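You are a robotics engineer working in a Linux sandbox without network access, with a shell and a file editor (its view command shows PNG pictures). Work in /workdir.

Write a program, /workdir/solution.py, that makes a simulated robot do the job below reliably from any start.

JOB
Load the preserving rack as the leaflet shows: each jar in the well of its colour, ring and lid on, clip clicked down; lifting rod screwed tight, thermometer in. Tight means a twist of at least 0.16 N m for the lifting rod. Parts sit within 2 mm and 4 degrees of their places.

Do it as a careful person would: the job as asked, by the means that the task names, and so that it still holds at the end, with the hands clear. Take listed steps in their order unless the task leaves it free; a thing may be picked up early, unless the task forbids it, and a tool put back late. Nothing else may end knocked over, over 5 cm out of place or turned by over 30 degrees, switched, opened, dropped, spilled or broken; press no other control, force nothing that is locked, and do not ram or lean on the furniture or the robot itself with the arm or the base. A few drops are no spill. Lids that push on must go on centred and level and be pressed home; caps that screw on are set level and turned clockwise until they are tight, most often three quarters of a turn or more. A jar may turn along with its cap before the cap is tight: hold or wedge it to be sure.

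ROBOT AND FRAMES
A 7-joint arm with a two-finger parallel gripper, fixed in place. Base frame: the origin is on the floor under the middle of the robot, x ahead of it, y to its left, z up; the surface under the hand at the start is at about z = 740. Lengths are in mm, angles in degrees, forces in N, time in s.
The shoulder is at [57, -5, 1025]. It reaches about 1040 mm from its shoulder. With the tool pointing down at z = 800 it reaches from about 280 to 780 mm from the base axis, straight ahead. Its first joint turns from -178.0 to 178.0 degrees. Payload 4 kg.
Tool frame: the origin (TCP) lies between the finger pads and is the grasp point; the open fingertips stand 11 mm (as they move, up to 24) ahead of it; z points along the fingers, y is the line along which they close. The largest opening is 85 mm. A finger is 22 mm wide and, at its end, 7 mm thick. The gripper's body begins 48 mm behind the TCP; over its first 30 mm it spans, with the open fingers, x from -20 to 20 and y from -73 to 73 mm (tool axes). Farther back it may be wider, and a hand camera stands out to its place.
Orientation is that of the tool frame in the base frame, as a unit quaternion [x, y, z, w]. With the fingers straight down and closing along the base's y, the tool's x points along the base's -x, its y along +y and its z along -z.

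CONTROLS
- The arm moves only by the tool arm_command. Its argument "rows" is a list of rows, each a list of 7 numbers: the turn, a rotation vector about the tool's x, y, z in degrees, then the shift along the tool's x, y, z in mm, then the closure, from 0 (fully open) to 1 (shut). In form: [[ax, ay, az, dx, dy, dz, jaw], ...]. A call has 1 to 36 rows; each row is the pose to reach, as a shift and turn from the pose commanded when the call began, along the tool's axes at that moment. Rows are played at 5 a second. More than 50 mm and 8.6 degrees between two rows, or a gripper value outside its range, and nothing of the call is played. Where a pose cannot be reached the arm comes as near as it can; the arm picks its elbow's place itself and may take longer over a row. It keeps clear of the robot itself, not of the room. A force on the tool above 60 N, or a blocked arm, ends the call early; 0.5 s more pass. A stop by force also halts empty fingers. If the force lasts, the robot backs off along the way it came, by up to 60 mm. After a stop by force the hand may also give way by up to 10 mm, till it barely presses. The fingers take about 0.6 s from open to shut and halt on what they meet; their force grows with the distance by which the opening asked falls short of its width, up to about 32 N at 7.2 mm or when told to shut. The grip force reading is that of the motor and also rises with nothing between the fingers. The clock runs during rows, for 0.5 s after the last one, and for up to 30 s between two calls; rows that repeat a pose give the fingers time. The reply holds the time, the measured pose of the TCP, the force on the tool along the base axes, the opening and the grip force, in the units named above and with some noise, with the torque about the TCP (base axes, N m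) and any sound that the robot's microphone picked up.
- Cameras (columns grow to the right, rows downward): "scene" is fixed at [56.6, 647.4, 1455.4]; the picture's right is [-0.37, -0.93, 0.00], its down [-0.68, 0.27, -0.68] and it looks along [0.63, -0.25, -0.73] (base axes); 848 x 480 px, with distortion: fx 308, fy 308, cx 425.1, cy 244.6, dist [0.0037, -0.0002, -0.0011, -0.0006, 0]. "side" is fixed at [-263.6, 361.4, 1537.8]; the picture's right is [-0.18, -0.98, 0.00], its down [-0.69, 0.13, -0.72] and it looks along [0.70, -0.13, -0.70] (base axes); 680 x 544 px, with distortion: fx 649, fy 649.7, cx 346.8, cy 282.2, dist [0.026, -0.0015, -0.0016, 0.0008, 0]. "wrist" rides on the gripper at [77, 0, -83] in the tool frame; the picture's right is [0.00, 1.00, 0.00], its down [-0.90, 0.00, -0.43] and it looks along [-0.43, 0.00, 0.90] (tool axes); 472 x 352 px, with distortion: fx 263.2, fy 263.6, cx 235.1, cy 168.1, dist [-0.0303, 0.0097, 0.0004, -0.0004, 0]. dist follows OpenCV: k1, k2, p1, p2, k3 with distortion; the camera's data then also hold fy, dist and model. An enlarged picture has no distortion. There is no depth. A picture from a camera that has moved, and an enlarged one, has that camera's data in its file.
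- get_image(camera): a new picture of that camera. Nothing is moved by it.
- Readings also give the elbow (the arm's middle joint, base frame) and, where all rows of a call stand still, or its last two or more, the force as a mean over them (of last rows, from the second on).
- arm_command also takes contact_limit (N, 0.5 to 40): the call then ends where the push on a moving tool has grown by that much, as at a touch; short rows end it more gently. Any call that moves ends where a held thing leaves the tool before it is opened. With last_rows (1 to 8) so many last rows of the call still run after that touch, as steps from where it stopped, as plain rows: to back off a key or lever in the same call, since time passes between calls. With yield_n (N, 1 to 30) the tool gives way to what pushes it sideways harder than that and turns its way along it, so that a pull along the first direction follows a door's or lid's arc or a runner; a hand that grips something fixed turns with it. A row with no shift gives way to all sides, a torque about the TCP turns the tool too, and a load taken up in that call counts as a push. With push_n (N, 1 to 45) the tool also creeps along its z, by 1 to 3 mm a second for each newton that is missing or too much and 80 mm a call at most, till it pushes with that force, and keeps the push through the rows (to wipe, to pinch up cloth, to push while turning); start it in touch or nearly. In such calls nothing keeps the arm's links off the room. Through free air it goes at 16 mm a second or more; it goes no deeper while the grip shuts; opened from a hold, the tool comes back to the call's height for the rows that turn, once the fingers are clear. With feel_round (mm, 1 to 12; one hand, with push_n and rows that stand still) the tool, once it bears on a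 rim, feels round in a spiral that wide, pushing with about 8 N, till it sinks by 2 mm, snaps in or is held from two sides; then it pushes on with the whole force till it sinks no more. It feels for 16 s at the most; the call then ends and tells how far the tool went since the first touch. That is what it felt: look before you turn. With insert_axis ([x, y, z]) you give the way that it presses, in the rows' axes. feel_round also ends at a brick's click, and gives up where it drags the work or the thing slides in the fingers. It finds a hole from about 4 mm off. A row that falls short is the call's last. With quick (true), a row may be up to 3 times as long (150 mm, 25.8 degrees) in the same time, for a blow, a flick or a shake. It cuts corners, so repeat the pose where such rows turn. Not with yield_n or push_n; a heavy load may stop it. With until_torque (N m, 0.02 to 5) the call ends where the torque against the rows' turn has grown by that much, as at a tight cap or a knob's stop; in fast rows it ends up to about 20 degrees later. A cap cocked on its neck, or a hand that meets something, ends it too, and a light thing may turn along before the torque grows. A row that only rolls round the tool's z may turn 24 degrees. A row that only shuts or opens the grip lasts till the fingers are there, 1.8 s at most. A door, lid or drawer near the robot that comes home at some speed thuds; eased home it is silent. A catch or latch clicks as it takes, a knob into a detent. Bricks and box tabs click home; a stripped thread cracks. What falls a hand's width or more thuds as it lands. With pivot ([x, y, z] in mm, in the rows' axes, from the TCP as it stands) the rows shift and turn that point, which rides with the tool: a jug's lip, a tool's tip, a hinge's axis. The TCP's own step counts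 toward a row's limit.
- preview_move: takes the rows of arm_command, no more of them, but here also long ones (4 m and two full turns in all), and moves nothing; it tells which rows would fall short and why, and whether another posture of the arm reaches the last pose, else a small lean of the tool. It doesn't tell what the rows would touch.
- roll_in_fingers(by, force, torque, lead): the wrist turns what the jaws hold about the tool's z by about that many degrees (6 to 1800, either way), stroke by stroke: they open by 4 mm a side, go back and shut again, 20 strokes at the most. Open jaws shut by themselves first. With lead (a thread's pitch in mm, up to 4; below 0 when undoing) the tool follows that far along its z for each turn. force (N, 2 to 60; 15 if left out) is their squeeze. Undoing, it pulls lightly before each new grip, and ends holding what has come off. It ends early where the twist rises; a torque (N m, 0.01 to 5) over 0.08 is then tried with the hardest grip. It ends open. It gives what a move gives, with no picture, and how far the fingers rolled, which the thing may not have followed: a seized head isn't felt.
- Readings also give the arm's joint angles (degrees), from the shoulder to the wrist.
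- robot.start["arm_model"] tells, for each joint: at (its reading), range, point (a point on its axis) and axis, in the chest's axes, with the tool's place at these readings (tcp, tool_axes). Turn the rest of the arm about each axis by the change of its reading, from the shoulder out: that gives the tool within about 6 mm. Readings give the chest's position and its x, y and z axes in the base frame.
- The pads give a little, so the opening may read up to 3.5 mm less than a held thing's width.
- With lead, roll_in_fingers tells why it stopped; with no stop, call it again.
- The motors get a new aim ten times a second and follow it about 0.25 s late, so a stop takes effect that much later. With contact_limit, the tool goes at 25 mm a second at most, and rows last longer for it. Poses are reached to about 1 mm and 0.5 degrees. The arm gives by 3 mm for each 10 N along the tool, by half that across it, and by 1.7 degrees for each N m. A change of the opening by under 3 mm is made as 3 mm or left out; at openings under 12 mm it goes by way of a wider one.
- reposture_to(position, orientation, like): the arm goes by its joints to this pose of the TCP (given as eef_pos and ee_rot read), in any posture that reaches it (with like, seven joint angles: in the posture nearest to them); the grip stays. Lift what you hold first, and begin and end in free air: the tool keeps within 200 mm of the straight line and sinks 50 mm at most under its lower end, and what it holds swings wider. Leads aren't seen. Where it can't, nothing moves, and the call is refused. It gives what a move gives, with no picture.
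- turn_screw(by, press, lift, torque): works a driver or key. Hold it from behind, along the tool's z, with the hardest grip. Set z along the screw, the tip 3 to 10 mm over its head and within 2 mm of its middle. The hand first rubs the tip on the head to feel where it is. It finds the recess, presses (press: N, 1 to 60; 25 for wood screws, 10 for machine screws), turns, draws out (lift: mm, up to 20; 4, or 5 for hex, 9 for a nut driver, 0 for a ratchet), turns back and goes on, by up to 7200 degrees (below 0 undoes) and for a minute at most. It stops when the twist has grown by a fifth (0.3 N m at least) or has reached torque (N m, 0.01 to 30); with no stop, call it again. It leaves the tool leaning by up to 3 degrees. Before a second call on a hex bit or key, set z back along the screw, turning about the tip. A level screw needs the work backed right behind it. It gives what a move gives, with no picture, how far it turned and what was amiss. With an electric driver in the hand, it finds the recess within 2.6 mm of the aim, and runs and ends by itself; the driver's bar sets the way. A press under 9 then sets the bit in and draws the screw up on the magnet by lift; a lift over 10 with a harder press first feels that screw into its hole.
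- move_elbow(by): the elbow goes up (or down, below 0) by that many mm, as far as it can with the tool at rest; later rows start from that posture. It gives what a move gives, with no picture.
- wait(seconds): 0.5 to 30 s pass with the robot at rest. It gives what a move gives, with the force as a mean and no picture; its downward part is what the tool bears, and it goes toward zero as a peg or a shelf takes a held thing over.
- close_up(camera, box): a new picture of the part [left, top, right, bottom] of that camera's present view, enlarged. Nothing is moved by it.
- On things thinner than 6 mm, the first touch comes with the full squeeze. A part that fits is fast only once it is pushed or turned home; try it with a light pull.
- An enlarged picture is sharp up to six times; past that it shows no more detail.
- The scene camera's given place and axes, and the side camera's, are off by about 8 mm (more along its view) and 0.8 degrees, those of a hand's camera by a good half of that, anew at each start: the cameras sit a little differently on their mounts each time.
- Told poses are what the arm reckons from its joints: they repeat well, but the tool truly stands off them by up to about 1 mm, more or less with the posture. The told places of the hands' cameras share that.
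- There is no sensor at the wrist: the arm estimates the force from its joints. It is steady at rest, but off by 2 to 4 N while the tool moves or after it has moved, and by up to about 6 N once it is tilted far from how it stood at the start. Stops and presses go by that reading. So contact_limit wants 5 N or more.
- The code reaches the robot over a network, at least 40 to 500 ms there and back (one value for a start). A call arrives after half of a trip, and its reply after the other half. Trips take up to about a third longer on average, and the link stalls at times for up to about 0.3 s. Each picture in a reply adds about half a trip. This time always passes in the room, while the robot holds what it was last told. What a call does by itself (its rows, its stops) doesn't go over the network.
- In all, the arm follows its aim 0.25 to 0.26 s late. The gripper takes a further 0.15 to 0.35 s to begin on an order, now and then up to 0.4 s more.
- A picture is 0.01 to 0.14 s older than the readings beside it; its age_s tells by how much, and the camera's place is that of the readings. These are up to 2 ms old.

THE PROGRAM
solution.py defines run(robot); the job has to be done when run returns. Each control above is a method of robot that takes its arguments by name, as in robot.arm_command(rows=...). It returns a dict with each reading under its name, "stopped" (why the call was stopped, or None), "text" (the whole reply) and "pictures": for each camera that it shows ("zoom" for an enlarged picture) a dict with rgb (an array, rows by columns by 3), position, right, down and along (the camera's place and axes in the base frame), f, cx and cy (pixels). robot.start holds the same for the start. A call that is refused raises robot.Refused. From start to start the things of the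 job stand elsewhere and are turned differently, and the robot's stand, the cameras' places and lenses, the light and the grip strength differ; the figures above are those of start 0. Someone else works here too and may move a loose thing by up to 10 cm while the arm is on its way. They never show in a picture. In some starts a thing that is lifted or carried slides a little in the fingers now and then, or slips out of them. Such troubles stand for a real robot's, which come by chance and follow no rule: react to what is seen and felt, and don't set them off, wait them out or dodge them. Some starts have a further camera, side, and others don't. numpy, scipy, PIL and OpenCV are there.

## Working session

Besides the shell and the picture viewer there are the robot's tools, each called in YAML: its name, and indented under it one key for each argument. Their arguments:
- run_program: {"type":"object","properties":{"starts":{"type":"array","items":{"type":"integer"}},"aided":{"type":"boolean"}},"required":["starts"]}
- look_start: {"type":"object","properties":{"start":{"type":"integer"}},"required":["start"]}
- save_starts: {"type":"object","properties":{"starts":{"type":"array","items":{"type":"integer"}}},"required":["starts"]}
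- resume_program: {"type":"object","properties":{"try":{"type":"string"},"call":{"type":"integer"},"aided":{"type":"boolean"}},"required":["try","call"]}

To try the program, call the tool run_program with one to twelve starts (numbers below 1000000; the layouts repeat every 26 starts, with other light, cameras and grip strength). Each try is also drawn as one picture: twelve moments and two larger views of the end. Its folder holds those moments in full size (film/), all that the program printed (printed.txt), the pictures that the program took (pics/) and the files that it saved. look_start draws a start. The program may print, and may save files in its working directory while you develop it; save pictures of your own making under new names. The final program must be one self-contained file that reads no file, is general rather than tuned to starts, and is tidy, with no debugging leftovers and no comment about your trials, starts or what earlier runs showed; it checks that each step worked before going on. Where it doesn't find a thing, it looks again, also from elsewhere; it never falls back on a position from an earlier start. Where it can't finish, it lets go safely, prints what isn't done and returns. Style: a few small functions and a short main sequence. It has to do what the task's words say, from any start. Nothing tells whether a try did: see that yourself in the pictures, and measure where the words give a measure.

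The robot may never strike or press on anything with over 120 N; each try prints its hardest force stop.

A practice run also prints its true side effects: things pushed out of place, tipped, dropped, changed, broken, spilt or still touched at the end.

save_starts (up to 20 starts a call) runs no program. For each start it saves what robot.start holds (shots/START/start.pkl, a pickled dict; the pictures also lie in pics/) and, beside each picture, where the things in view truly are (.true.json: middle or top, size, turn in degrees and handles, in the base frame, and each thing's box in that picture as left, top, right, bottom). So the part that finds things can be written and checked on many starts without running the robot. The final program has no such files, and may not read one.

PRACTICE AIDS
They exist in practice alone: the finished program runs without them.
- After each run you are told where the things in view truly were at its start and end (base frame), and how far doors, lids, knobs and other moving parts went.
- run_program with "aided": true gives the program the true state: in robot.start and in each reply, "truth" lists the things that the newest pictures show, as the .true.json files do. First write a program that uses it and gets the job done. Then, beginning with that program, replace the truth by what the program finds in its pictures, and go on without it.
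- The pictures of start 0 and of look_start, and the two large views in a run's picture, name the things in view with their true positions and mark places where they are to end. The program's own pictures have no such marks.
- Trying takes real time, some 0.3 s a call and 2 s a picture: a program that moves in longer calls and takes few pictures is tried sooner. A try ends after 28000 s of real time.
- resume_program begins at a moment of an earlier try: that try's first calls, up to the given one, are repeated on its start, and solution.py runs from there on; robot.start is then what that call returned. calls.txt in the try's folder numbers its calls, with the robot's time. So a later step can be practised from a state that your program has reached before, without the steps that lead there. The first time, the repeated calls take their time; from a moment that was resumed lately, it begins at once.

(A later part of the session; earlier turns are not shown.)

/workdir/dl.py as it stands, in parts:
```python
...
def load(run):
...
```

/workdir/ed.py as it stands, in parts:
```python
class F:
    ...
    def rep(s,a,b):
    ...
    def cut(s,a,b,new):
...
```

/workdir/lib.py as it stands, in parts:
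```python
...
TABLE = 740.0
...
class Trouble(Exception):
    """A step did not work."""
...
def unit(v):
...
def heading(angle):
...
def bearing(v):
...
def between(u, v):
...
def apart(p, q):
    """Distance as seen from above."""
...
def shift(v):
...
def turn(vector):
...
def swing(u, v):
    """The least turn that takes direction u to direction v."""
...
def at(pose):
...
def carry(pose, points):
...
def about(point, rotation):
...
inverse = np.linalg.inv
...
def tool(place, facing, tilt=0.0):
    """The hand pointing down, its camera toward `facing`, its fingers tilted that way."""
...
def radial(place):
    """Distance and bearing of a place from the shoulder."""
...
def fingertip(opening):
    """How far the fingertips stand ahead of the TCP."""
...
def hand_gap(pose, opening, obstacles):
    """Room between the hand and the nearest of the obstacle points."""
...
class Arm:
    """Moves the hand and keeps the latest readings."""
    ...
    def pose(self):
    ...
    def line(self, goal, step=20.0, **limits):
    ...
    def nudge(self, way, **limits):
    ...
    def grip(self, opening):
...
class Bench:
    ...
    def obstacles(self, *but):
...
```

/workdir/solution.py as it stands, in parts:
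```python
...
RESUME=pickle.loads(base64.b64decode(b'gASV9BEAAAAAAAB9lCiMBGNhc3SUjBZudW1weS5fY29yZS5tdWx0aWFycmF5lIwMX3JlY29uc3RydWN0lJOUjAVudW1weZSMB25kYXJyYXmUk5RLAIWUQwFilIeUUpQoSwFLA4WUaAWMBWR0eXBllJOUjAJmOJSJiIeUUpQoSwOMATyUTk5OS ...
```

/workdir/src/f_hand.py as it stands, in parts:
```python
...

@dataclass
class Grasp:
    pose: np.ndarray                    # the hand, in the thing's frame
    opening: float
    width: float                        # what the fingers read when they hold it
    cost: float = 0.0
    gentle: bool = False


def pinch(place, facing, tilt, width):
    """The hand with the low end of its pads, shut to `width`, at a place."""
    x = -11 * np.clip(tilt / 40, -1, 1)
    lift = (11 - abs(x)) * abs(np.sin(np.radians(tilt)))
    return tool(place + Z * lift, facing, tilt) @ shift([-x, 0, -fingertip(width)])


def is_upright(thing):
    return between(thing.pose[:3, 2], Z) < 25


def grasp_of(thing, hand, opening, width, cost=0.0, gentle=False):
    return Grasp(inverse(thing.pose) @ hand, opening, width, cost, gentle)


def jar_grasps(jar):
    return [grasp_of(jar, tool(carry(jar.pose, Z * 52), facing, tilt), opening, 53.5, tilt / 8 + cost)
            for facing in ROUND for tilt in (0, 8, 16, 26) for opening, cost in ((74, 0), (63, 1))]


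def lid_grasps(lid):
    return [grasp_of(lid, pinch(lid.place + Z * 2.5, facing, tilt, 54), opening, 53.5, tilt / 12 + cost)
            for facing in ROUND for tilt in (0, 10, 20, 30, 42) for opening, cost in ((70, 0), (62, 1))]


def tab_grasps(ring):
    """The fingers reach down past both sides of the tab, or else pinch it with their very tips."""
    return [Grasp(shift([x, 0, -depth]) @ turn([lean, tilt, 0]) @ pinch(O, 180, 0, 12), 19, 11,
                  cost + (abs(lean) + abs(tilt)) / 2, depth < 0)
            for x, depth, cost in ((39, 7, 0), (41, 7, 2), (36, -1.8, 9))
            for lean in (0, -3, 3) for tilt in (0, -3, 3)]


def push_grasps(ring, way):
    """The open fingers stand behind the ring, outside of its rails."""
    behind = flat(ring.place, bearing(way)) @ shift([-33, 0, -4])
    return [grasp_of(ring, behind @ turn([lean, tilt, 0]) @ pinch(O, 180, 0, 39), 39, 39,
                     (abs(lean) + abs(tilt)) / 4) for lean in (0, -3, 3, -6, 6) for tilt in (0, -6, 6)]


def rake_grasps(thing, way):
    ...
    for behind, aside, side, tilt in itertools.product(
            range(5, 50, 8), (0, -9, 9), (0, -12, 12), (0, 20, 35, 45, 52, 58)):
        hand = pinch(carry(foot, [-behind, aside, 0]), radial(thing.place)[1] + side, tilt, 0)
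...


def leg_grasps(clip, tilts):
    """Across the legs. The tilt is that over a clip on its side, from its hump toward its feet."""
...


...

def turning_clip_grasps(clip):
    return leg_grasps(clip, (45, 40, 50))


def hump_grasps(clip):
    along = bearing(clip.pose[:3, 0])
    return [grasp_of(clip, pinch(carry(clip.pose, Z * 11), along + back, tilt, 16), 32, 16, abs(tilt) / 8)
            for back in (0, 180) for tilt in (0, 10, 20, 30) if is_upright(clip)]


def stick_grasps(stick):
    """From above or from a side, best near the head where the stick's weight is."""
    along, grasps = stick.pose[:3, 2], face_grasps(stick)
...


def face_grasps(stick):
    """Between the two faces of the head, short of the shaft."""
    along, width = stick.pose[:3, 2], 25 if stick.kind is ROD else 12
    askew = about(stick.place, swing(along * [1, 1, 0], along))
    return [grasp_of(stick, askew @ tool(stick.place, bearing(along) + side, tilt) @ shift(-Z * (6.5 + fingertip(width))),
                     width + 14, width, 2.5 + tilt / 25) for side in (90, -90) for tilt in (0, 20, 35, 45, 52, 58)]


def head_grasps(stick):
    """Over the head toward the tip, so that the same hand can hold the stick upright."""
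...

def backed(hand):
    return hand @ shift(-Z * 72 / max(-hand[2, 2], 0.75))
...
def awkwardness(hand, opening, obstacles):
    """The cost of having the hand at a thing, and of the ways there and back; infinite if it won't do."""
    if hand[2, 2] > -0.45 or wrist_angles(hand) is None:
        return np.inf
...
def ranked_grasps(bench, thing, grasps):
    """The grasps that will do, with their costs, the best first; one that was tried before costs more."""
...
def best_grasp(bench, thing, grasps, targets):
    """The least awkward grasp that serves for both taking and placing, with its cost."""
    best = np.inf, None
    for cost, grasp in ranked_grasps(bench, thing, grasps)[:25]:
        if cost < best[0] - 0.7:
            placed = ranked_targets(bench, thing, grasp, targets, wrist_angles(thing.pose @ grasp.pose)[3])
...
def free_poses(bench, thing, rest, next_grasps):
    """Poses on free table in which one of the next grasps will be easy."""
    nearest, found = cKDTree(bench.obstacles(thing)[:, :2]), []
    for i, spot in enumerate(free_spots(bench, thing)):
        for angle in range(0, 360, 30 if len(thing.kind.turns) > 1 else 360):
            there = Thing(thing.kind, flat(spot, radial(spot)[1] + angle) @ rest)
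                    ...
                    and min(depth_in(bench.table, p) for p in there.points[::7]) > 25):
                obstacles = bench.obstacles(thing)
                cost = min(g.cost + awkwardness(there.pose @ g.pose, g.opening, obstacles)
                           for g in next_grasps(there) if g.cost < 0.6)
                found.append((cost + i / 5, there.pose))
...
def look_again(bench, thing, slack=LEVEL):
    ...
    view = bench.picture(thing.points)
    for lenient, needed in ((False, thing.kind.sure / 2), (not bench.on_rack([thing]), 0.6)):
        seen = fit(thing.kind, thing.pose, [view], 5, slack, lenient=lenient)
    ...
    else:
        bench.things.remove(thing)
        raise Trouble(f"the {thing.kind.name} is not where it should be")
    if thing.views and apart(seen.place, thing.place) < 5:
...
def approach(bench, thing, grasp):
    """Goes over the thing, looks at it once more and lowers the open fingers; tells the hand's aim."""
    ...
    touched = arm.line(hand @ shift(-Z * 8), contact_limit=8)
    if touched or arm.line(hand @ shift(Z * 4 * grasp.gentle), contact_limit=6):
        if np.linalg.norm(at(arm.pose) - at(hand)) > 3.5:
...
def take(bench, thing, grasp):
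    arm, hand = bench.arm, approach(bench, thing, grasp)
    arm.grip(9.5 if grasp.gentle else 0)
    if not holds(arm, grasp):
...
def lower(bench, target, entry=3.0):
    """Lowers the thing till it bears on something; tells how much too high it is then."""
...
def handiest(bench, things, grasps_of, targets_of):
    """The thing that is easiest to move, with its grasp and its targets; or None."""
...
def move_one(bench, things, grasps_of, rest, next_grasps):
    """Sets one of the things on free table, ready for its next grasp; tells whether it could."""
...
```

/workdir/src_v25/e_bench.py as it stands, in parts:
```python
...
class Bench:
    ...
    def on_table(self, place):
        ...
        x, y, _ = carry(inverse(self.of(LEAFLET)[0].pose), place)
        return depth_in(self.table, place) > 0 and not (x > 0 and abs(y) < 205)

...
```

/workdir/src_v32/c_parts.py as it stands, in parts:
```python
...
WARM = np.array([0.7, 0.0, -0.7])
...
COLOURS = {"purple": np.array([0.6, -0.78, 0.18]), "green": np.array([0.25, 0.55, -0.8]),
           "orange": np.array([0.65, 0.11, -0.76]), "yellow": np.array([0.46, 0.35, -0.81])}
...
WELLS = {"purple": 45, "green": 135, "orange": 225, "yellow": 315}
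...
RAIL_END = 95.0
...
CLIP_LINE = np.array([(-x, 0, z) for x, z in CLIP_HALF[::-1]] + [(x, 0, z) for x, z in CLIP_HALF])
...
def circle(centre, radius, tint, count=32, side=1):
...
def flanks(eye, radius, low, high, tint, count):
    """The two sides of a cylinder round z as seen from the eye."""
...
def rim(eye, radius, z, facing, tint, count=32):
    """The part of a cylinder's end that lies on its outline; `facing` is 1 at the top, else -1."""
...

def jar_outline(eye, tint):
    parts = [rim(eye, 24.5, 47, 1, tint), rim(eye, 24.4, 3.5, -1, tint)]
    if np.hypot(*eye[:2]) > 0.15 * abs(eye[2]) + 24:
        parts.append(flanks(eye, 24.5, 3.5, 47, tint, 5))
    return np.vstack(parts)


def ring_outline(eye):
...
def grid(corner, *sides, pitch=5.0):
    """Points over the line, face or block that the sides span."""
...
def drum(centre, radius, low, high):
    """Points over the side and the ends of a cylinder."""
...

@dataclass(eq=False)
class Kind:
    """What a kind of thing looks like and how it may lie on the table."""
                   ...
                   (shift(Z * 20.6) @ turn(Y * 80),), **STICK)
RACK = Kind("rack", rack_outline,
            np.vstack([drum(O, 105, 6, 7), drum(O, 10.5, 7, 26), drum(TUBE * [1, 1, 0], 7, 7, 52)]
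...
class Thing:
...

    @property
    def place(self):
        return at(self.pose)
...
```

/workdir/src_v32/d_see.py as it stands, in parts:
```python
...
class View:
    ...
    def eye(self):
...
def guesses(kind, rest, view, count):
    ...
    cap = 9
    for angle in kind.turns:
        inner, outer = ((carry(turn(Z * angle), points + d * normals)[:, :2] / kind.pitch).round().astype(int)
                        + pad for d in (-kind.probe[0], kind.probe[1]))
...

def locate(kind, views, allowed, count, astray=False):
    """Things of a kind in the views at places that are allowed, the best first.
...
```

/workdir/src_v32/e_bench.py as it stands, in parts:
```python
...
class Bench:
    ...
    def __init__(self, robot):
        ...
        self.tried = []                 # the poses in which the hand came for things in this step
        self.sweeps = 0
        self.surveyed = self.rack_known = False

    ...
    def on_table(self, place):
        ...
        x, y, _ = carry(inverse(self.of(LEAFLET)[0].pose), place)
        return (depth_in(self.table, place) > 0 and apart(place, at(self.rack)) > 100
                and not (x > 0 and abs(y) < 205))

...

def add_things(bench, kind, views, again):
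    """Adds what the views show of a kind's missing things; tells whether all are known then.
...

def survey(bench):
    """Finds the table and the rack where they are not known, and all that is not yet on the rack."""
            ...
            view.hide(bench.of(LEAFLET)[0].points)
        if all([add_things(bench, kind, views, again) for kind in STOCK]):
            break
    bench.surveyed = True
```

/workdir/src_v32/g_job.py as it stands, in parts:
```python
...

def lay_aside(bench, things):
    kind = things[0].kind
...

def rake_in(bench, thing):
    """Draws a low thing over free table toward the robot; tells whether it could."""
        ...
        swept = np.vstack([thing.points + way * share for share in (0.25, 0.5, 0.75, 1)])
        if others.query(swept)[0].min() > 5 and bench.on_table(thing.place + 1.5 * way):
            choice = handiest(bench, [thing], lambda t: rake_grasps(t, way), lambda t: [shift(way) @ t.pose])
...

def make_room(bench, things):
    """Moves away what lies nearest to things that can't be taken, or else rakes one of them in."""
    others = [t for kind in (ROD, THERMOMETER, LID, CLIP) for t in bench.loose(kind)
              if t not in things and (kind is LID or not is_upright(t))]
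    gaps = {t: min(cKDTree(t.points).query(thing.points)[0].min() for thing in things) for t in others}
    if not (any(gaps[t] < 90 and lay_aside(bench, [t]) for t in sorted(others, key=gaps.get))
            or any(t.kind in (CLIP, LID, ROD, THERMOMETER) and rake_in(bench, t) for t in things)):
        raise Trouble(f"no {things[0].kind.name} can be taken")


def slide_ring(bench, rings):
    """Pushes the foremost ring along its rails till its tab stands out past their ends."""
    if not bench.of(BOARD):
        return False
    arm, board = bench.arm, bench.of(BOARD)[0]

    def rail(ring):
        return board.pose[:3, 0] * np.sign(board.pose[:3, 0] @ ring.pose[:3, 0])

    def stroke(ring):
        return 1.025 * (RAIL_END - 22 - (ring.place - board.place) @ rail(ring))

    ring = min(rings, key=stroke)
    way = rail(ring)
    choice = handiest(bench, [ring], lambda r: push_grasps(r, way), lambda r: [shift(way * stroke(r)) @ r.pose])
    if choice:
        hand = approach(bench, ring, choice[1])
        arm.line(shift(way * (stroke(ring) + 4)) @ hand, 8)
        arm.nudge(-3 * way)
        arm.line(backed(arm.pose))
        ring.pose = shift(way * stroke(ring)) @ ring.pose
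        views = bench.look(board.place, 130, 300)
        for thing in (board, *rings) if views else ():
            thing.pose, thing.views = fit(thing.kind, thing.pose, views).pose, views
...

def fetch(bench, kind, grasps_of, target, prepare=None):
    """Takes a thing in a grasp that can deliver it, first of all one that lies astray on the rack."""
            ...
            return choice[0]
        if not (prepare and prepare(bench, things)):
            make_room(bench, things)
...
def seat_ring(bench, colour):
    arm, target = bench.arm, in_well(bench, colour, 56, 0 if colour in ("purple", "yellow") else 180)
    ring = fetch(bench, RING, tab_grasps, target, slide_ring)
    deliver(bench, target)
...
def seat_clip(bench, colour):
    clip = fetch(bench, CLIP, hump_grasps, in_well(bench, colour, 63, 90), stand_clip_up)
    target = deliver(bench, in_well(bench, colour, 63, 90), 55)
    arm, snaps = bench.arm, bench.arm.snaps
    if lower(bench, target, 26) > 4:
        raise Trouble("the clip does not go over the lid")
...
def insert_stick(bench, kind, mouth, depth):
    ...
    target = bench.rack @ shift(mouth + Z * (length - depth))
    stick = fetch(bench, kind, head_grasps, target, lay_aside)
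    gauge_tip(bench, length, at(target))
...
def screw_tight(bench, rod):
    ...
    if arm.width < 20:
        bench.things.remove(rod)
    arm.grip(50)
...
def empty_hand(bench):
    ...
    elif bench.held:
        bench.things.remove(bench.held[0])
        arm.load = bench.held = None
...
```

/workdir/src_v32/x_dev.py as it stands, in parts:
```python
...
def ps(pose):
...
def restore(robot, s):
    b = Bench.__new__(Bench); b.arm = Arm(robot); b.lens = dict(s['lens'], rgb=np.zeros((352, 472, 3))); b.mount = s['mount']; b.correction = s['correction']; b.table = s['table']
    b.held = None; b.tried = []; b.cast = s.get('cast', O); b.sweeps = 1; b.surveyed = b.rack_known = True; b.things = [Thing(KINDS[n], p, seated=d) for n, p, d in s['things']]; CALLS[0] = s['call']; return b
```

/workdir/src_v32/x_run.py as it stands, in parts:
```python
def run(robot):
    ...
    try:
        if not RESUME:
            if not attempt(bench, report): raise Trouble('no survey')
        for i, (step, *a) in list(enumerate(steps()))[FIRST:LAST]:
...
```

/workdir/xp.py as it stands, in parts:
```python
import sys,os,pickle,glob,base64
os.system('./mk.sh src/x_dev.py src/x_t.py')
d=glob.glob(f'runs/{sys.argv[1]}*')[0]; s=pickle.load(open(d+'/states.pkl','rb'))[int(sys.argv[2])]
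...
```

View /workdir/tmp/m.png

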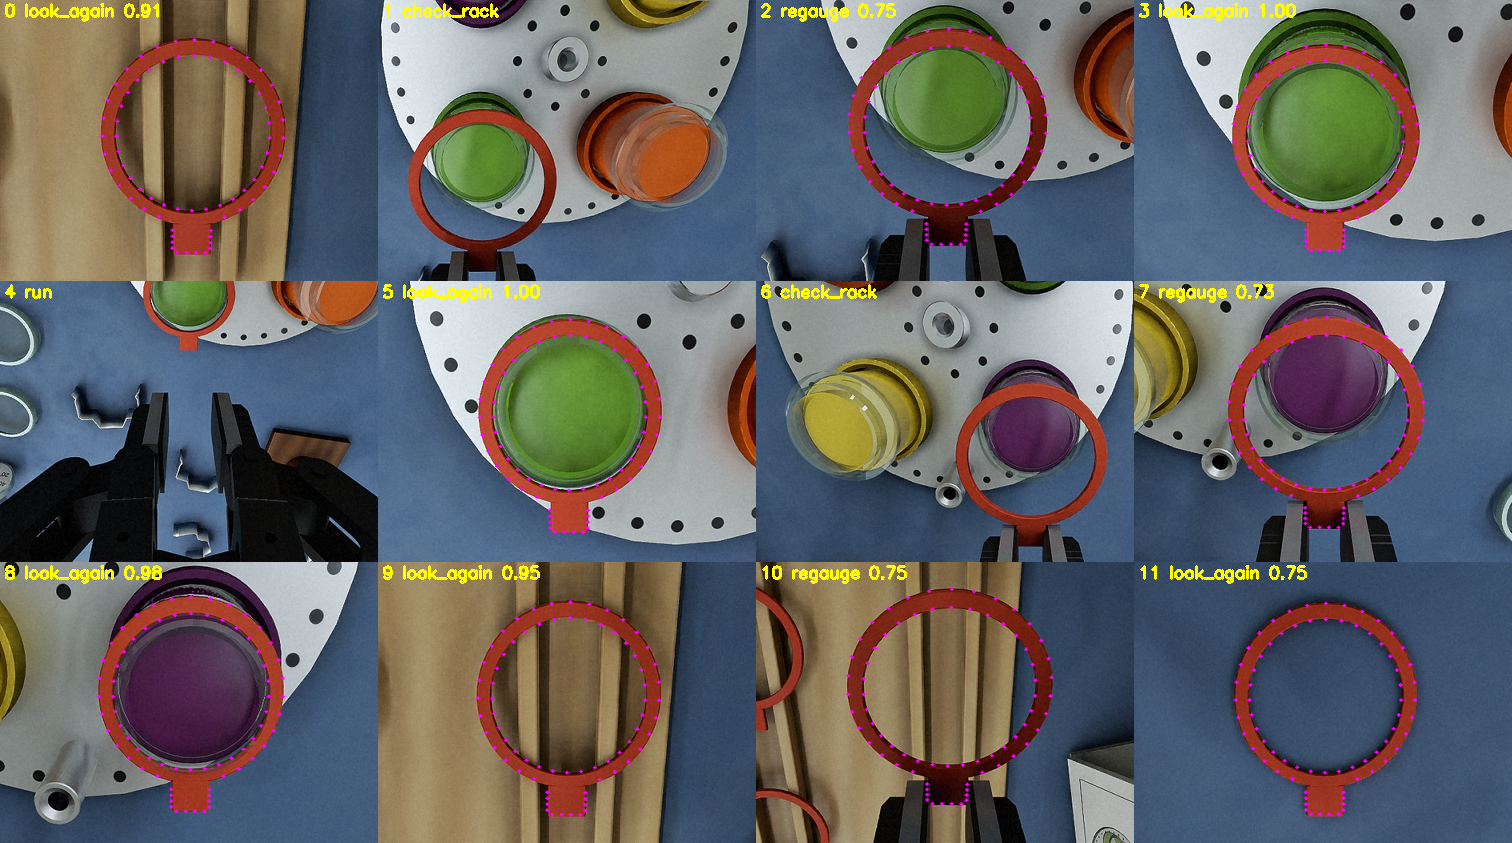

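```bash
cd /workdir && python - <<'E'
from ed import F
f=F('c_parts.py')
f.rep('''        parts.append(flanks(eye, 24.5, 3.5, 47, tint, 5))
''','''        parts.append(flanks(eye, 24.5, 3.5, 47, tint, 5))
    if np.hypot(*eye[:2]) > 1.7 * abs(eye[2] - 32):
        parts.append(rim(eye, 22, 64, 1, 1.5 * WARM, 16))
''')
f.rep('''def jar_outline(eye, tint):
''','''def jar_outline(eye, tint):
    """The coloured part; from the side also the glass mouth, which tells one end from the other."""
''')
f.cut('''@dataclass(eq=False)
class Kind:''','RACK = Kind("rack"','''@dataclass
class Pinch:
    """Where the fingers can close on a thing, in its own frame."""
    place: np.ndarray
    across: np.ndarray
    width: float
    depth: float                        # how far below the place the fingertips go
    room: float                         # how much wider the fingers open
    cost: float = 0.0


@dataclass(eq=False)
class Kind:
    """What a kind of thing looks like, how it may lie on the table and where it can be held."""
    name: str
    outline: callable
    body: np.ndarray
    rests: tuple = (np.eye(4),)
    turns: range = range(1)             # the headings that a search tries
    pitch: float = 1.0                  # the search's grid
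    probe: tuple = (1.5, 2.0)           # how far inside and outside of an edge it compares
    colours: tuple = ("grey",)
    twins: range = range(1)             # turns about its z that leave it the same
    sure: float = 0.68                  # the match from which it counts as found at first sight
    pinches: list = ()

    def headings(self, rest):
        return range(1) if self.twins is ROUND and rest[2, 2] > 0.9 else self.turns


def stick_pinches(head, shaft):
    """Best near the head, where the weight is."""
    return [Pinch(O, X, head, 6, 12, 1)] + [
        Pinch(-Z * down, X, shaft, depth, 2 * depth, cost)
        for down, depth, cost in ((30, 6, 0), (48, 6, 1.5), (70, 6, 3), (27, 4, 3), (92, 4, 6))]


def clip_pinches():
    """Across the legs, between a corner and the far foot, and across the strip."""
    foot = CLIP_LINE[0]
    return ([Pinch(Z * 2, X, 60, 6.3, room, cost) for room, cost in ((16, 0), (8, 1))]
            + [Pinch((c + foot) / 2, unit(c - foot), np.linalg.norm(c - foot) + 1, 6.3, 13, 3)
               for c in (np.array([28.2, 0, 8]), np.array([11, 0, 19]))]
            + [Pinch(place, Y, 16, 6, 10, 2) for place in (Z * 15, X * 28 - Z * 9)])


O = np.zeros(3)
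ROUND = range(0, 360, 15)
STICK = dict(turns=range(0, 360, 3), pitch=1.5, probe=(2.7, 3), twins=ROUND)
PLANK = dict(turns=range(0, 180, 4), pitch=3.0, probe=(5, 6), colours=("orange", "yellow"))
JARS = {c: Kind(f"{c} jar", lambda eye, c=c: jar_outline(eye, 0.85 * COLOURS[c] + 0.15 * WARM),
                np.vstack([drum(O, 25, 0, 50), drum(O, 27, 50, 56), drum(O, 22.5, 56, 64)]),
                (np.eye(4), shift(Z * 25.2) @ turn(Y * 88)), range(0, 360, 10), 2.5, (11, 7), (c,), ROUND, 0.5,
                [Pinch(Z * z, X, 53, 10, room, cost)
                 for z, room, cost in ((46, 20, 0), (30, 20, 0.5), (46, 10, 1), (30, 10, 1.5))])
        for c in WELLS}
RING = Kind("ring", ring_outline, np.vstack([circle(Z, 26.6, Z)[:, :3], grid(X * 27 - Y * 6, X * 9.5, Y * 12)]),
            (np.eye(4), shift(Z * 15)), range(0, 360, 10), 1.25, colours=("orange", "purple"),
            pinches=[Pinch(X * 39, Y, 11, -1.8, 8)]
            + [Pinch(24.5 * way, way, 5, -1.8, 9, 2) for way in heading(np.arange(60, 301, 30))])
LID = Kind("lid", lid_outline, drum(O, 27, 0, 12), turns=ROUND, twins=ROUND,
           pinches=[Pinch(Z * 6, X, 53.5, 3.5, room, cost) for room, cost in ((16.5, 0), (8.5, 1))])
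CLIP = Kind("clip", clip_outline,
            np.vstack([grid(a - Y * 8, b - a, Y * 16, pitch=6) for a, b in zip(CLIP_LINE, CLIP_LINE[1:])]),
            (shift(Z * 19), shift(Z * 8) @ turn(X * 90), shift(Z * 19.5) @ turn(X * 180)), range(0, 360, 4),
            probe=(0.6, 2.2), twins=range(0, 360, 180), pinches=clip_pinches())
ROD = Kind("lifting rod", rod_outline, np.vstack([drum(O, 4, -125, -14), drum(O, 15.5, -14, 13)]),
           (shift(Z * 15.8) @ turn(Y * 84.5),), pinches=stick_pinches(31, 8), **STICK)
THERMOMETER = Kind("thermometer", thermometer_outline, np.vstack([drum(O, 3, -107.5, -6), drum(O, 21, -6, 6)]),
                   (shift(Z * 20.6) @ turn(Y * 80),), pinches=stick_pinches(42, 6), **STICK)
''')
F('d_see.py').rep("    for angle in kind.turns:\n","    for angle in kind.headings(rest):\n")
f=F('f_hand.py')
f.rep('''def is_upright(thing):
    return between(thing.pose[:3, 2], Z) < 25
''','''def is_upright(thing, within=25):
    return between(thing.pose[:3, 2], Z) < within
''')
f.cut('def jar_grasps(jar):','def push_grasps','''def jar_grasps(jar):
    return [grasp_of(jar, tool(carry(jar.pose, Z * 52), facing, tilt), opening, 53.5, tilt / 8 + cost)
            for facing in ROUND for tilt in (0, 8, 16, 26) for opening, cost in ((74, 0), (63, 1))
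            if is_upright(jar, 6)]


def lid_grasps(lid):
    return [grasp_of(lid, pinch(lid.place + Z * 2.5, facing, tilt, 54), opening, 53.5, tilt / 12 + cost)
            for facing in ROUND for tilt in (0, 10, 20, 30, 42) for opening, cost in ((70, 0), (62, 1))
            if is_upright(lid, 4)]


def tab_grasps(ring, depth=7, cost=0):
    """The fingers reach down past both sides of the tab."""
    return [Grasp(shift([39 + out, 0, -depth]) @ turn([lean, tilt, 0]) @ pinch(O, 180, 0, 12), 19, 11,
                  cost + out + (abs(lean) + abs(tilt)) / 2, depth < 0)
            for out in (0, 2) for lean in (0, -3, 3) for tilt in (0, -3, 3)]


def tab_tip_grasps(ring):
    """The very fingertips pinch the tab where it lies flat on something."""
    return tab_grasps(ring, -1.8, 4)


''')
f.cut('def leg_grasps(clip, tilts):','def hump_grasps','''def turning_clip_grasps(clip):
    """Across the legs and aslant, so that the hand can roll the clip a quarter turn toward its feet."""
    tilt, grasps = -45 if clip.pose[2, 2] < -0.7 else 45, []
    for twin, more, (opening, cost) in itertools.product(CLIP.twins, (0, -5, 5), ((76, 0), (68, 1))):
        lying = Thing(CLIP, CLIP.rests[1] @ turn(Z * twin))
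        way = bearing(-tilt * lying.pose[:3, 2])
        hand = pinch(carry(lying.pose, Z * 2 * (tilt > 0)) - Z * 6.3, way, 45 + more, 61)
        grasps.append(grasp_of(lying, hand, opening, 60, cost + abs(more) / 15))
    return grasps


''')
f.cut('def stick_grasps(stick):','def backed(hand)','''def head_grasps(thing):
    """Over the head toward the foot, so that the same hand can hold a stick or a jar upright."""
    height, width, depth = {ROD: (0, 31, 8), THERMOMETER: (0, 42, 12)}.get(thing.kind, (40, 53, 12))
    place, way = carry(thing.pose, Z * height), bearing(-thing.pose[:3, 2])
    return [grasp_of(thing, tool(place, way, tilt) @ shift(Z * (depth - fingertip(width))), width + 16, width,
                     abs(tilt - 45) / 10) for tilt in (45, 38, 52)]


def face_grasps(thermometer):
    """Between the two faces of the dial, short of the probe."""
    place, along = thermometer.place, thermometer.pose[:3, 2]
    askew = about(place, swing(along * [1, 1, 0], along))
    return [grasp_of(thermometer, askew @ tool(place, bearing(along) + side, tilt) @ shift(-Z * (6.5 + fingertip(12))),
                     26, 12, 2.5 + tilt / 25) for side in (90, -90) for tilt in TILTS]


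def any_grasps(thing):
    """All ways to pinch the thing, however it lies."""
    grasps, body = face_grasps(thing) if thing.kind is THERMOMETER else [], thing.points
    for p, twin, side in itertools.product(thing.kind.pinches, thing.kind.twins[:12], (1, -1)):
        frame = thing.pose @ turn(Z * twin)
        place, across = carry(frame, p.place), side * frame[:3, :3] @ p.across
        slope = abs(between(across, Z) - 90)
        for tilt in TILTS if slope < 50 else ():
            hand = about(place, swing(across * [1, 1, 0], across)) @ pinch(
                place - Z * p.depth, bearing(across) + 90, tilt, p.width)
            if hand_gap(hand, p.width + 3, body) > 0:
                grasps.append(grasp_of(thing, hand, p.width + p.room, p.width, p.cost + (slope + tilt) / 20,
                                       p.depth < 0))
    return grasps


''')
f.rep('''@dataclass
class Grasp:''','''TILTS = 0, 10, 20, 35, 45, 52, 58


@dataclass
class Grasp:''')
f.rep('''    gentle: bool = False
''','''    shallow: bool = False               # the fingertips feel their way down to what the thing lies on
''').rep("cost=0.0, gentle=False):\n    return Grasp(inverse(thing.pose) @ hand, opening, width, cost, gentle)","cost=0.0, shallow=False):\n    return Grasp(inverse(thing.pose) @ hand, opening, width, cost, shallow)")
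f.rep("Z * 4 * grasp.gentle","Z * 4 * grasp.shallow").rep("arm.grip(9.5 if grasp.gentle else 0)","arm.grip(grasp.width - 1.5 if grasp.shallow else 0)")
f.rep("(0, -12, 12), (0, 20, 35, 45, 52, 58)):","(0, -12, 12), TILTS):")
f.rep('''    best = np.inf, None
    for cost, grasp in ranked_grasps(bench, thing, grasps)[:25]:''','''    best = np.inf, None
    grasps = [g for g in grasps if targets and (targets[0] @ g.pose)[2, 2] < -0.45 + 2 * (abs(targets[0][2, 2]) < 0.9)]
    for cost, grasp in ranked_grasps(bench, thing, grasps)[:25]:''')
f.rep('''        for angle in range(0, 360, 30 if len(thing.kind.turns) > 1 else 360):''','''        for angle in range(0, 360, 30 if len(thing.kind.headings(rest)) > 1 else 360):''')
f.rep('''                obstacles = bench.obstacles(thing)
                cost = min(g.cost + awkwardness(there.pose @ g.pose, g.opening, obstacles)
                           for g in next_grasps(there) if g.cost < 0.6)''','''                grasps = next_grasps(there)
                cost = min(awkwardness(there.pose @ g.pose, g.opening, obstacles)
                           for g in grasps if g.cost < grasps[0].cost + 0.6)''')
f.rep('''    nearest, found = cKDTree(bench.obstacles(thing)[:, :2]), []
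    for i, spot''','''    obstacles = bench.obstacles(thing)
    nearest, found = cKDTree(obstacles[:, :2]), []
    for i, spot''')
E
grep -n "rests\[" src/*.py; sed -n '/^def best_grasp/,/^def free_spots/p' src/f_hand.py
```

```text
src/f_hand.py:78:        lying = Thing(CLIP, CLIP.rests[1] @ turn(Z * twin))
src/g_job.py:9:    return move_one(bench, things, first, kind.rests[0], then)
src/g_job.py:68:    return lying and (move_one(bench, lying, turning_clip_grasps, CLIP.rests[1], hump_grasps)
src/x_t.py:11:        set_down(bench, free_poses(bench, ring, RING.rests[1], lambda r: [Grasp(g.pose, 19, 11)]))
def best_grasp(bench, thing, grasps, targets):
    """The least awkward grasp that serves for both taking and placing, with its cost."""
    best = np.inf, None
    grasps = [g for g in grasps if targets and (targets[0] @ g.pose)[2, 2] < -0.45 + 2 * (abs(targets[0][2, 2]) < 0.9)]
    for cost, grasp in ranked_grasps(bench, thing, grasps)[:25]:
        if cost < best[0] - 0.7:
            placed = ranked_targets(bench, thing, grasp, targets, wrist_angles(thing.pose @ grasp.pose)[3])
            if placed and cost + placed[0][0] < best[0]:
                best = cost + placed[0][0], grasp
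    return best


def free_spots(bench, thing):
```

```bash
cd /workdir && grep -h -A6 "approach \(lifting\|thermo\)" runs/032_start17/log.txt | cut -c1-150 | head -24; grep -c "open 39\|thermometer.*open 26" runs/032*/log.txt; grep -h -A5 "rod.*open 39\|thermometer.*open 26" runs/032*/log.txt | grep "approach\|width\|!!" | cut -c1-120
```

```text
[658] approach lifting rod polar [876. -38. 781. -11. -34.  -9.] open 39 cost 3.9 t 840
[661]   look_again #125 lifting rod m 0.94 d [-0.   0.2  0. ] [0.  0.  0.3] [ 762.6 -551.3  755.8] yaw -138.1 tilt 84.5 
[661]   look_again #125 lifting rod m 0.96 d [ 0. -0.  0.] [ 0.  -0.  -0.1] [ 762.6 -551.3  755.8] yaw -138.1 tilt 84.5 
[666]   width 24.8
[671]    arm_ [486.3, -426.5, 785.3] F [1.2, 1.5, 2.1] w 24.8 stopped in row 2: TOUCH  
[671]   lower [602. -45. 785.  -5.  -5.  -0.] err [ 0.9 -0.8  0.1] [ 0.2 -0.1 -0. ]
[673] approach lifting rod polar [606. -46. 767.  45.   1.  91.] open 47 cost 0.0 t 848
[676]   look_again #126 lifting rod m 1.00 d [-0.5 -5.6  0. ] [ 0.  -0.  -2.8] [ 483.  -426.3  755.8] yaw 141.4 tilt 84.5 
[679]   look_again #127 lifting rod m 1.00 d [-0.1 -0.3  0. ] [0. 0. 0.] [ 482.9 -426.   755.8] yaw 141.4 tilt 84.5 
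[684]   width 31.6
[689]    arm_ [401.0, -334.3, 879.3] F [0.2, 0.7, -1.7] w 31.6 stopped in row 1: TOUCH  
[689]   lower [477. -44. 878. -38. -10. 104.] err [ 0.1 -0.2  1.2] [-0.1  0.   0.1]
[691]   regauge #128 lifting rod m 0.83 d [-0.  -0.1 -0. ] [ 0.3  0.6 -0.2] [ 396.  -343.   876.7] yaw -150.0 tilt 0.6 
--
[711] approach thermometer polar [878. -46. 773.  -9. -33. -55.] open 18 cost 2.1 t 1010
[714]   look_again #130 thermometer m 0.80 d [-0.6  0.1  0. ] [-0.  -0.  -0.1] [ 665.7 -669.5  760.6] yaw -100.2 tilt 80.0 TRUE [674.0, -621.0, 752.0]
[714]   look_again #130 thermometer m 0.80 d [0.1 0.  0. ] [ 0. -0.  0.] [ 665.7 -669.6  760.6] yaw -100.2 tilt 80.0 
[719]   width 5.5
[724]    arm_ [460.5, -389.3, 773.3] F [-1.0, 0.4, 1.4] w 5.5 stopped in row 2: TOUCH  
[724]   lower [559. -44. 774. -27.  11. -93.] err [-0.4  0.1 -0.2] [0.  0.2 0.3]
[726] approach thermometer polar [555. -48. 768.  45.   1.  91.] open 58 cost 0.0 t 1020
[729]   look_again #131 thermometer m 0.83 d [0.9 1.  0. ] [-0.  -0.   0.9] [ 434.  -410.8  760.6] yaw 150.0 tilt 80.0 TRUE [471.0, -377.0, 752.0] yaw
[734]   width 40.8
[739]    arm_ [496.0, -375.6, 856.3] F [-0.4, -0.1, -0.5] w 40.8 stopped in row 1: TOUCH  
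runs/032_start14/log.txt:2
runs/032_start17/log.txt:5
runs/032_start22/log.txt:0
runs/032_start23/log.txt:4
runs/032_start24/log.txt:4
runs/032_start25/log.txt:4
runs/032_start26/log.txt:4
runs/032_start27/log.txt:4
runs/032_start29/log.txt:4
runs/032_start32/log.txt:5
runs/032_start34/log.txt:4
runs/032_start36/log.txt:5
[658] approach lifting rod polar [876. -38. 781. -11. -34.  -9.] open 39 cost 3.9 t 840
[666]   width 24.8
[446] approach lifting rod polar [682.   0. 786.  -5.  -3.  31.] open 39 cost 2.5 t 624
[454]   width 20.5
[911] approach lifting rod polar [618. -23. 794.   8.  -0.  -2.] open 39 cost 2.5 t 990
[919]   width 24.8
```

```bash
cd /workdir && python - <<'E'
from ed import F
f=F('f_hand.py')
f.cut('def face_grasps','def any_grasps','''def face_grasps(stick):
    """Between the two faces of the head, short of the shaft. The rod's knob tapers, so it holds less well."""
    along, (width, cost) = stick.pose[:3, 2], (25.5, 7) if stick.kind is ROD else (12, 2.5)
    askew, short = about(stick.place, swing(along * [1, 1, 0], along)), shift(-Z * (6 + fingertip(width)))
    return [grasp_of(stick, askew @ tool(stick.place, bearing(along) + side, tilt) @ short, width + 14, width,
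                     cost + tilt / 25) for side in (90, -90) for tilt in TILTS]


''').rep("face_grasps(thing) if thing.kind is THERMOMETER else []","face_grasps(thing) if thing.kind in STICKS else []")
f.cut('def turning_clip_grasps','def hump_grasps','''def turning_clip_grasps(clip):
    """Across the legs of a clip on its side, and aslant, so that the same hand can stand it on its feet."""
    place, way = carry(clip.pose, Z * 2) - Z * 6.3, bearing(-clip.pose[:3, 2])
    return [grasp_of(clip, pinch(place, way, tilt, 61), opening, 60, cost + abs(tilt - 45) / 15)
            for tilt in (45, 40, 50) for opening, cost in ((76, 0), (68, 1)) if abs(clip.pose[2, 1]) > 0.95]


''')
f.cut('''    best = np.inf, None
    grasps = [g for''','''    for cost, grasp in ranked_grasps(bench, thing, grasps)[:25]:''','''    best, ups = (np.inf, None), [(t @ turn(Z * a))[2, :3] for t in targets[:1] for a in thing.kind.twins]
    grasps = [g for g in grasps if any(up @ g.pose[:3, 2] < STEEP for up in ups)]
''')
f.rep("TILTS = 0, 10, 20, 35, 45, 52, 58\n","TILTS = 0, 10, 20, 35, 45, 52, 58\nSTEEP = -0.45                           # the fingers always point down by more than this\n").rep("if hand[2, 2] > -0.45 or","if hand[2, 2] > STEEP or")
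f.rep('''                cost = min(awkwardness(there.pose @ g.pose, g.opening, obstacles)
                           for g in grasps if g.cost < grasps[0].cost + 0.6)''','''                cost = min((awkwardness(there.pose @ g.pose, g.opening, obstacles)
                            for g in grasps if g.cost < grasps[0].cost + 0.6), default=0)''')
f.rep('''def hump_grasps(clip):
    along = bearing(clip.pose[:3, 0])
    return [grasp_of(clip, pinch(carry(clip.pose, Z * 11), along + back, tilt, 16), 32, 16, abs(tilt) / 8)
            for back in (0, 180) for tilt in (0, 10, 20, 30) if is_upright(clip)]''','''def hump_grasps(clip):
    along = bearing(clip.pose[:3, 0])
    return [grasp_of(clip, pinch(carry(clip.pose, Z * 11), along + back, tilt, 16), 32, 16, abs(tilt) / 8)
            for back in (0, 180) for tilt in (0, 10, 20, 30) if is_upright(clip, 8)]''')
f.rep('''        bench.things.remove(thing)
        raise Trouble(f"the {thing.kind.name} is not where it should be")''','''        bench.forget(thing, thing.place)
        raise Trouble(f"the {thing.kind.name} is not where it should be")''')
f.rep("(not bench.on_rack([thing]), 0.6)","(not thing.seated and bool(thing.views), 0.55)")
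F('c_parts.py').rep('RACK = Kind("rack"','STICKS = ROD, THERMOMETER\nRACK = Kind("rack"')
f=F('g_job.py')
f.cut('def lay_aside','def rake_in','''def stages(kind):
    """How a thing gets handier, the best first: by which grasps, into which rest, for which grasps next."""
    if kind is CLIP:
        return [(turning_clip_grasps, kind.rests[0], hump_grasps), (any_grasps, kind.rests[1], turning_clip_grasps),
                (any_grasps, kind.rests[2], hump_grasps)]
    then = {RING: [tab_tip_grasps], LID: [lid_grasps], ROD: [head_grasps], THERMOMETER: [head_grasps]}
    return [(any_grasps, rest, grasps) for rest, grasps in zip(kind.rests, then.get(kind, [jar_grasps, head_grasps]))]


def lay_aside(bench, things):
    return any(move_one(bench, things, *stage) for stage in stages(things[0].kind))


''')
f.cut('def make_room','def slide_ring','''def make_room(bench, things):
    """Moves away what lies nearest to things that can't be taken, or else rakes one of them in."""
    others = [t for kind in (*STICKS, LID, CLIP, *JARS.values()) for t in bench.loose(kind) if t not in things]
    gaps = {t: min(cKDTree(t.points).query(thing.points)[0].min() for thing in things) for t in others}
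    if not (any(gaps[t] < 90 and lay_aside(bench, [t]) for t in sorted(others, key=gaps.get))
            or any(t.kind in (CLIP, LID, *STICKS) and rake_in(bench, t) for t in things)):
        raise Trouble(f"no {things[0].kind.name} can be taken")


def way_out(bench, ring):
    """For a ring that lies in line on a pair of rails, the push that brings its tab out past their ends."""
    for board in bench.of(BOARD):
        local = inverse(board.pose) @ ring.pose
        (x, y, z), side = at(local), np.sign(local[0, 0])
        if abs(x) < RAIL_END - 35 and abs(abs(y) - 42.5) < 4 and abs(z - 15) < 3 and abs(local[0, 0]) > 0.98:
            return board.pose[:3, 0] * 1.025 * ((RAIL_END - 22) * side - x)
    return None


''')
f.cut('def slide_ring','def fetch','''def slide_ring(bench, rings):
    """Pushes the foremost ring along its rails, or else lays one aside; tells whether it could."""
    arm, in_line = bench.arm, [ring for ring in rings if way_out(bench, ring) is not None]
    foremost = sorted(in_line, key=lambda ring: np.linalg.norm(way_out(bench, ring)))[:1]
    choice = handiest(bench, foremost, lambda ring: push_grasps(ring, way_out(bench, ring)),
                      lambda ring: [shift(way_out(bench, ring)) @ ring.pose])
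    if not choice:
        return lay_aside(bench, rings)
    ring, board = choice[0], bench.of(BOARD)[0]
    hand, way = approach(bench, ring, choice[1]), way_out(bench, ring)
    if way is None:
        raise Trouble("the ring has left its rails")
    arm.line(shift(way + 4 * unit(way)) @ hand, 8)
    arm.nudge(-3 * unit(way))
    arm.line(backed(arm.pose))
    ring.pose = shift(way) @ ring.pose
    views = bench.look(board.place, 130, 300)
    for thing in (board, *in_line) if views else ():
        thing.pose, thing.views = fit(thing.kind, thing.pose, views).pose, views
    return True


''')
f.rep('def fetch(bench, kind, grasps_of, target, prepare=None):','def fetch(bench, kind, grasps_of, target, prepare=lay_aside):').rep("        if not (prepare and prepare(bench, things)):","        if not prepare(bench, things):")
f.rep('''    arm, target = bench.arm, in_well(bench, colour, 56, 0 if colour in ("purple", "yellow") else 180)
    ring = fetch(bench, RING, tab_grasps, target, slide_ring)''','''    def grasps_of(ring):
        return tab_grasps(ring) + (tab_tip_grasps(ring) if way_out(bench, ring) is None else [])

    arm, target = bench.arm, in_well(bench, colour, 56, 0 if colour in ("purple", "yellow") else 180)
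    ring = fetch(bench, RING, grasps_of, target, slide_ring)''')
f.rep("in_well(bench, colour, 63, 90), stand_clip_up)","in_well(bench, colour, 63, 90))").rep("head_grasps, target, lay_aside)","head_grasps, target)").rep("lower(bench, target, 26) > 4:","lower(bench, target, 26) > 12:")
f.rep('''        bench.things.remove(rod)''','''        bench.forget(rod, rod.place)''').rep('''        bench.things.remove(bench.held[0])''','''        bench.forget(bench.held[0], at(arm.pose))''')
f=F('e_bench.py')
f.rep('''        self.sweeps = 0
''','''        self.lost = {}                  # for each kind, where one was last lost
        self.sweeps = 0
''').rep('''    @property
    def rack(self):''','''    def forget(self, thing, place):
        self.things.remove(thing)
        self.lost[thing.kind] = place * [1, 1, 0] + Z * TABLE

    @property
    def rack(self):''')
F('x_dev.py').rep("b.held = None;","b.held = None; b.lost = {};")
E
sed -n '/^def look_again/,/^def approach/p' src/f_hand.py
```

```text
def look_again(bench, thing, slack=LEVEL):
    """Updates a thing's pose from a new picture; tells how far it was off."""
    view = bench.picture(thing.points)
    for lenient, needed in ((False, thing.kind.sure / 2), (not thing.seated and bool(thing.views), 0.55)):
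        seen = fit(thing.kind, thing.pose, [view], 5, slack, lenient=lenient)
        if seen.match > needed:
            break
    else:
        bench.forget(thing, thing.place)
        raise Trouble(f"the {thing.kind.name} is not where it should be")
    if thing.views and apart(seen.place, thing.place) < 5:
        seen = fit(thing.kind, seen.pose, [view] * 4 + thing.views, 2, lenient=lenient)
    else:
        thing.views = []
    off = np.linalg.norm(seen.points - thing.points, axis=1).max()
    thing.pose = seen.pose
    return off


def approach(bench, thing, grasp):
```

```bash
cd /workdir && python - <<'E'
from ed import F
F('f_hand.py').rep("(not thing.seated and bool(thing.views), 0.55)","(bool(thing.views), 0.55)")
f=F('d_see.py')
f.cut('def locate(',None,'''def locate(kind, views, allowed, count, astray=False, lifts=(0,)):
    """Things of a kind in the views at places that are allowed, the best first.

    Things that are astray may lie askew on top of others, and so be lifted.
    """
    rests = [shift(Z * lift) @ rest for lift in lifts for rest in kind.rests]
    hints = [g for view in views for rest in rests for g in guesses(kind, rest, view, count + 2)]
    tried, found = [], []
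    for _, pose in sorted(hints, key=lambda g: -g[0]):
        is_new = not any(np.allclose(pose, p, rtol=0, atol=[0.2, 0.2, 0.2, 4]) for p in tried)
        if len(tried) < 10 * (count + len(rests)) and allowed(at(pose)) and is_new:
            tried.append(pose)
            level = fit(kind, pose, seeing(views, at(pose)) or views, 2 * kind.pitch + 3)
            found.append(level)
            for lenient, doubt in ((False, 0.05), (True, 0.15)) if astray and level.match < 0.85 else ():
                found.append(fit(kind, pose, level.views, 2 * kind.pitch + 3, FREE, lenient=lenient))
                found[-1].match -= doubt
    things = []
    for thing in sorted(found, key=lambda t: -t.match):
        if (allowed(thing.place) and all(apart(thing.place, t.place) > 25 for t in things)
                and colour_names(thing) & set(kind.colours)):
            things.append(thing)
    return things
''')
f=F('e_bench.py')
f.rep('''        return (depth_in(self.table, place) > 0 and apart(place, at(self.rack)) > 100
                and not (x > 0 and abs(y) < 205))''','''        return depth_in(self.table, place) > 0 and not (x > 0 and abs(y) < 205)''')
f.cut('def add_things','def survey','''def add_things(bench, kind, views, again, lifts=(0,)):
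    """Adds what the views show of a kind's missing things; tells whether all are known then.

    A search that is made again is less choosy.
    """
    def is_new(place):
        alike = bench.of(ROD) + bench.of(THERMOMETER) if kind in STICKS else bench.of(kind)
        return bench.on_table(place) and all(apart(place, t.place) > 25 for t in alike)

    missing = STOCK[kind] - len(bench.of(kind))
    if missing:
        found = locate(kind, views, is_new, missing, again > 0 or kind in STICKS, lifts)
        bench.things += [thing for thing in found if thing.match > kind.sure - 0.1 * again][:missing]
    return len(bench.of(kind)) == STOCK[kind]


def search_near(bench, kind, place, again):
    """Looks closely, from over a place and from round it, for a thing that was lost there."""
    offsets = O, *(120 * heading(radial(place)[1] + np.arange(0, 360, 90) + 30 * again))
    views = [view for offset in offsets for view in bench.look(place, 150, 350, offset=offset)]
    return add_things(bench, kind, views, again + 1, (0, 9, 20, 40, 68))


''')
f.rep('''        if all([add_things(bench, kind, views, again) for kind in STOCK]):
            break''','''        missing = [kind for kind in STOCK if not add_things(bench, kind, views, again)]
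        if all([kind in bench.lost and search_near(bench, kind, bench.lost[kind], again) for kind in missing]):
            break''')
F('g_job.py').rep("bench.on_table(thing.place + 1.5 * way)","bench.on_table(thing.place + 1.5 * way)")
E
cat >> src/x_dev.py <<'E'
INJECT = {}
_follow = Arm.follow
def follow(self, poses, **limits):
    who = [f.name for f in traceback.extract_stack()[-4:-1]]
    p = INJECT.get(self.load.kind.name.split()[-1], 0) if self.load else 0
    share = 1 if who[-1] == 'bring' else 0.3 if 'take' in who and 'grip' not in who else 0.1 if 'lower' in who else 0
    if p and INJECT['left'] > 0 and RNG[0].random() < p * share:
        k = RNG[0].integers(1, len(poses) + 1); INJECT['left'] -= 1; was = self.opening
        _follow(self, poses[:k], **limits); name = self.load.kind.name
        self.opening = self.width + 5; _follow(self, [self.pose] * 3); self.opening = was
        _follow(self, [self.pose] * 3); out('INJECT', name, who[-2:], k, len(poses), 'from', ps(self.pose @ self.load.pose)); return True
    return _follow(self, poses, **limits)
Arm.follow = follow
RNG = [None]
E
cat src/x_run.py; python - <<'E'
s=open('/workdir/src/x_run.py').read()
s=s.replace("    try:\n        if not RESUME:","    RNG[0] = np.random.default_rng(int(abs(sum(robot.start['eef_pos'])) * 1000 + robot.start['pictures']['wrist']['f'] * 1e4))\n    try:\n        if not RESUME:",1)
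open('/workdir/src/x_run.py','w').write(s)
E
python dev.py; ./smoke.sh; (timeout 570 python t4.py 032_start22 032_start23 032_start24 032_start25 032_start26 032_start27 032_start17 > tmp/a.txt 2>&1 & timeout 570 python t4.py 032_start29 032_start32 032_start34 032_start36 032_start14 031_start18 030_start4 > tmp/b.txt 2>&1; wait); cat tmp/a.txt tmp/b.txt
```

```text
def run(robot):
    bench = restore(Spy(robot), RESUME) if RESUME else Bench(Spy(robot))
    try:
        if not RESUME:
            if not attempt(bench, report): raise Trouble('no survey')
        for i, (step, *a) in list(enumerate(steps()))[FIRST:LAST]:
            STATES[i] = state(bench); out('STEP', i, step.__name__, *a)
            if not attempt(bench, step, *a): raise Trouble('gave up')
        STATES[i + 1] = state(bench)
        if LAST > 17: withdraw(bench)
    except Trouble as e: print('TROUBLE', e)
    except Exception as e: print('CRASH', repr(e)[:150]); out(traceback.format_exc())
    finally:
        dump(bench); pickle.dump(STATES, open('states.pkl', 'wb')); out('real', time.time() - T0)
[3] CRASH KeyError('smoke ok')
22 ok 330
23 ok 366
24 ok 377
25 ok 389
0 ok 389
1 ok 376
17 ok 389
3 ok 342
RAKE
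6 ok 372
RAKE
8 ok 359
10 ok 375
14 ok 378
18 FAILS at 16 seat_rod no lifting rod can be taken
RAKE
4 ok 396
```

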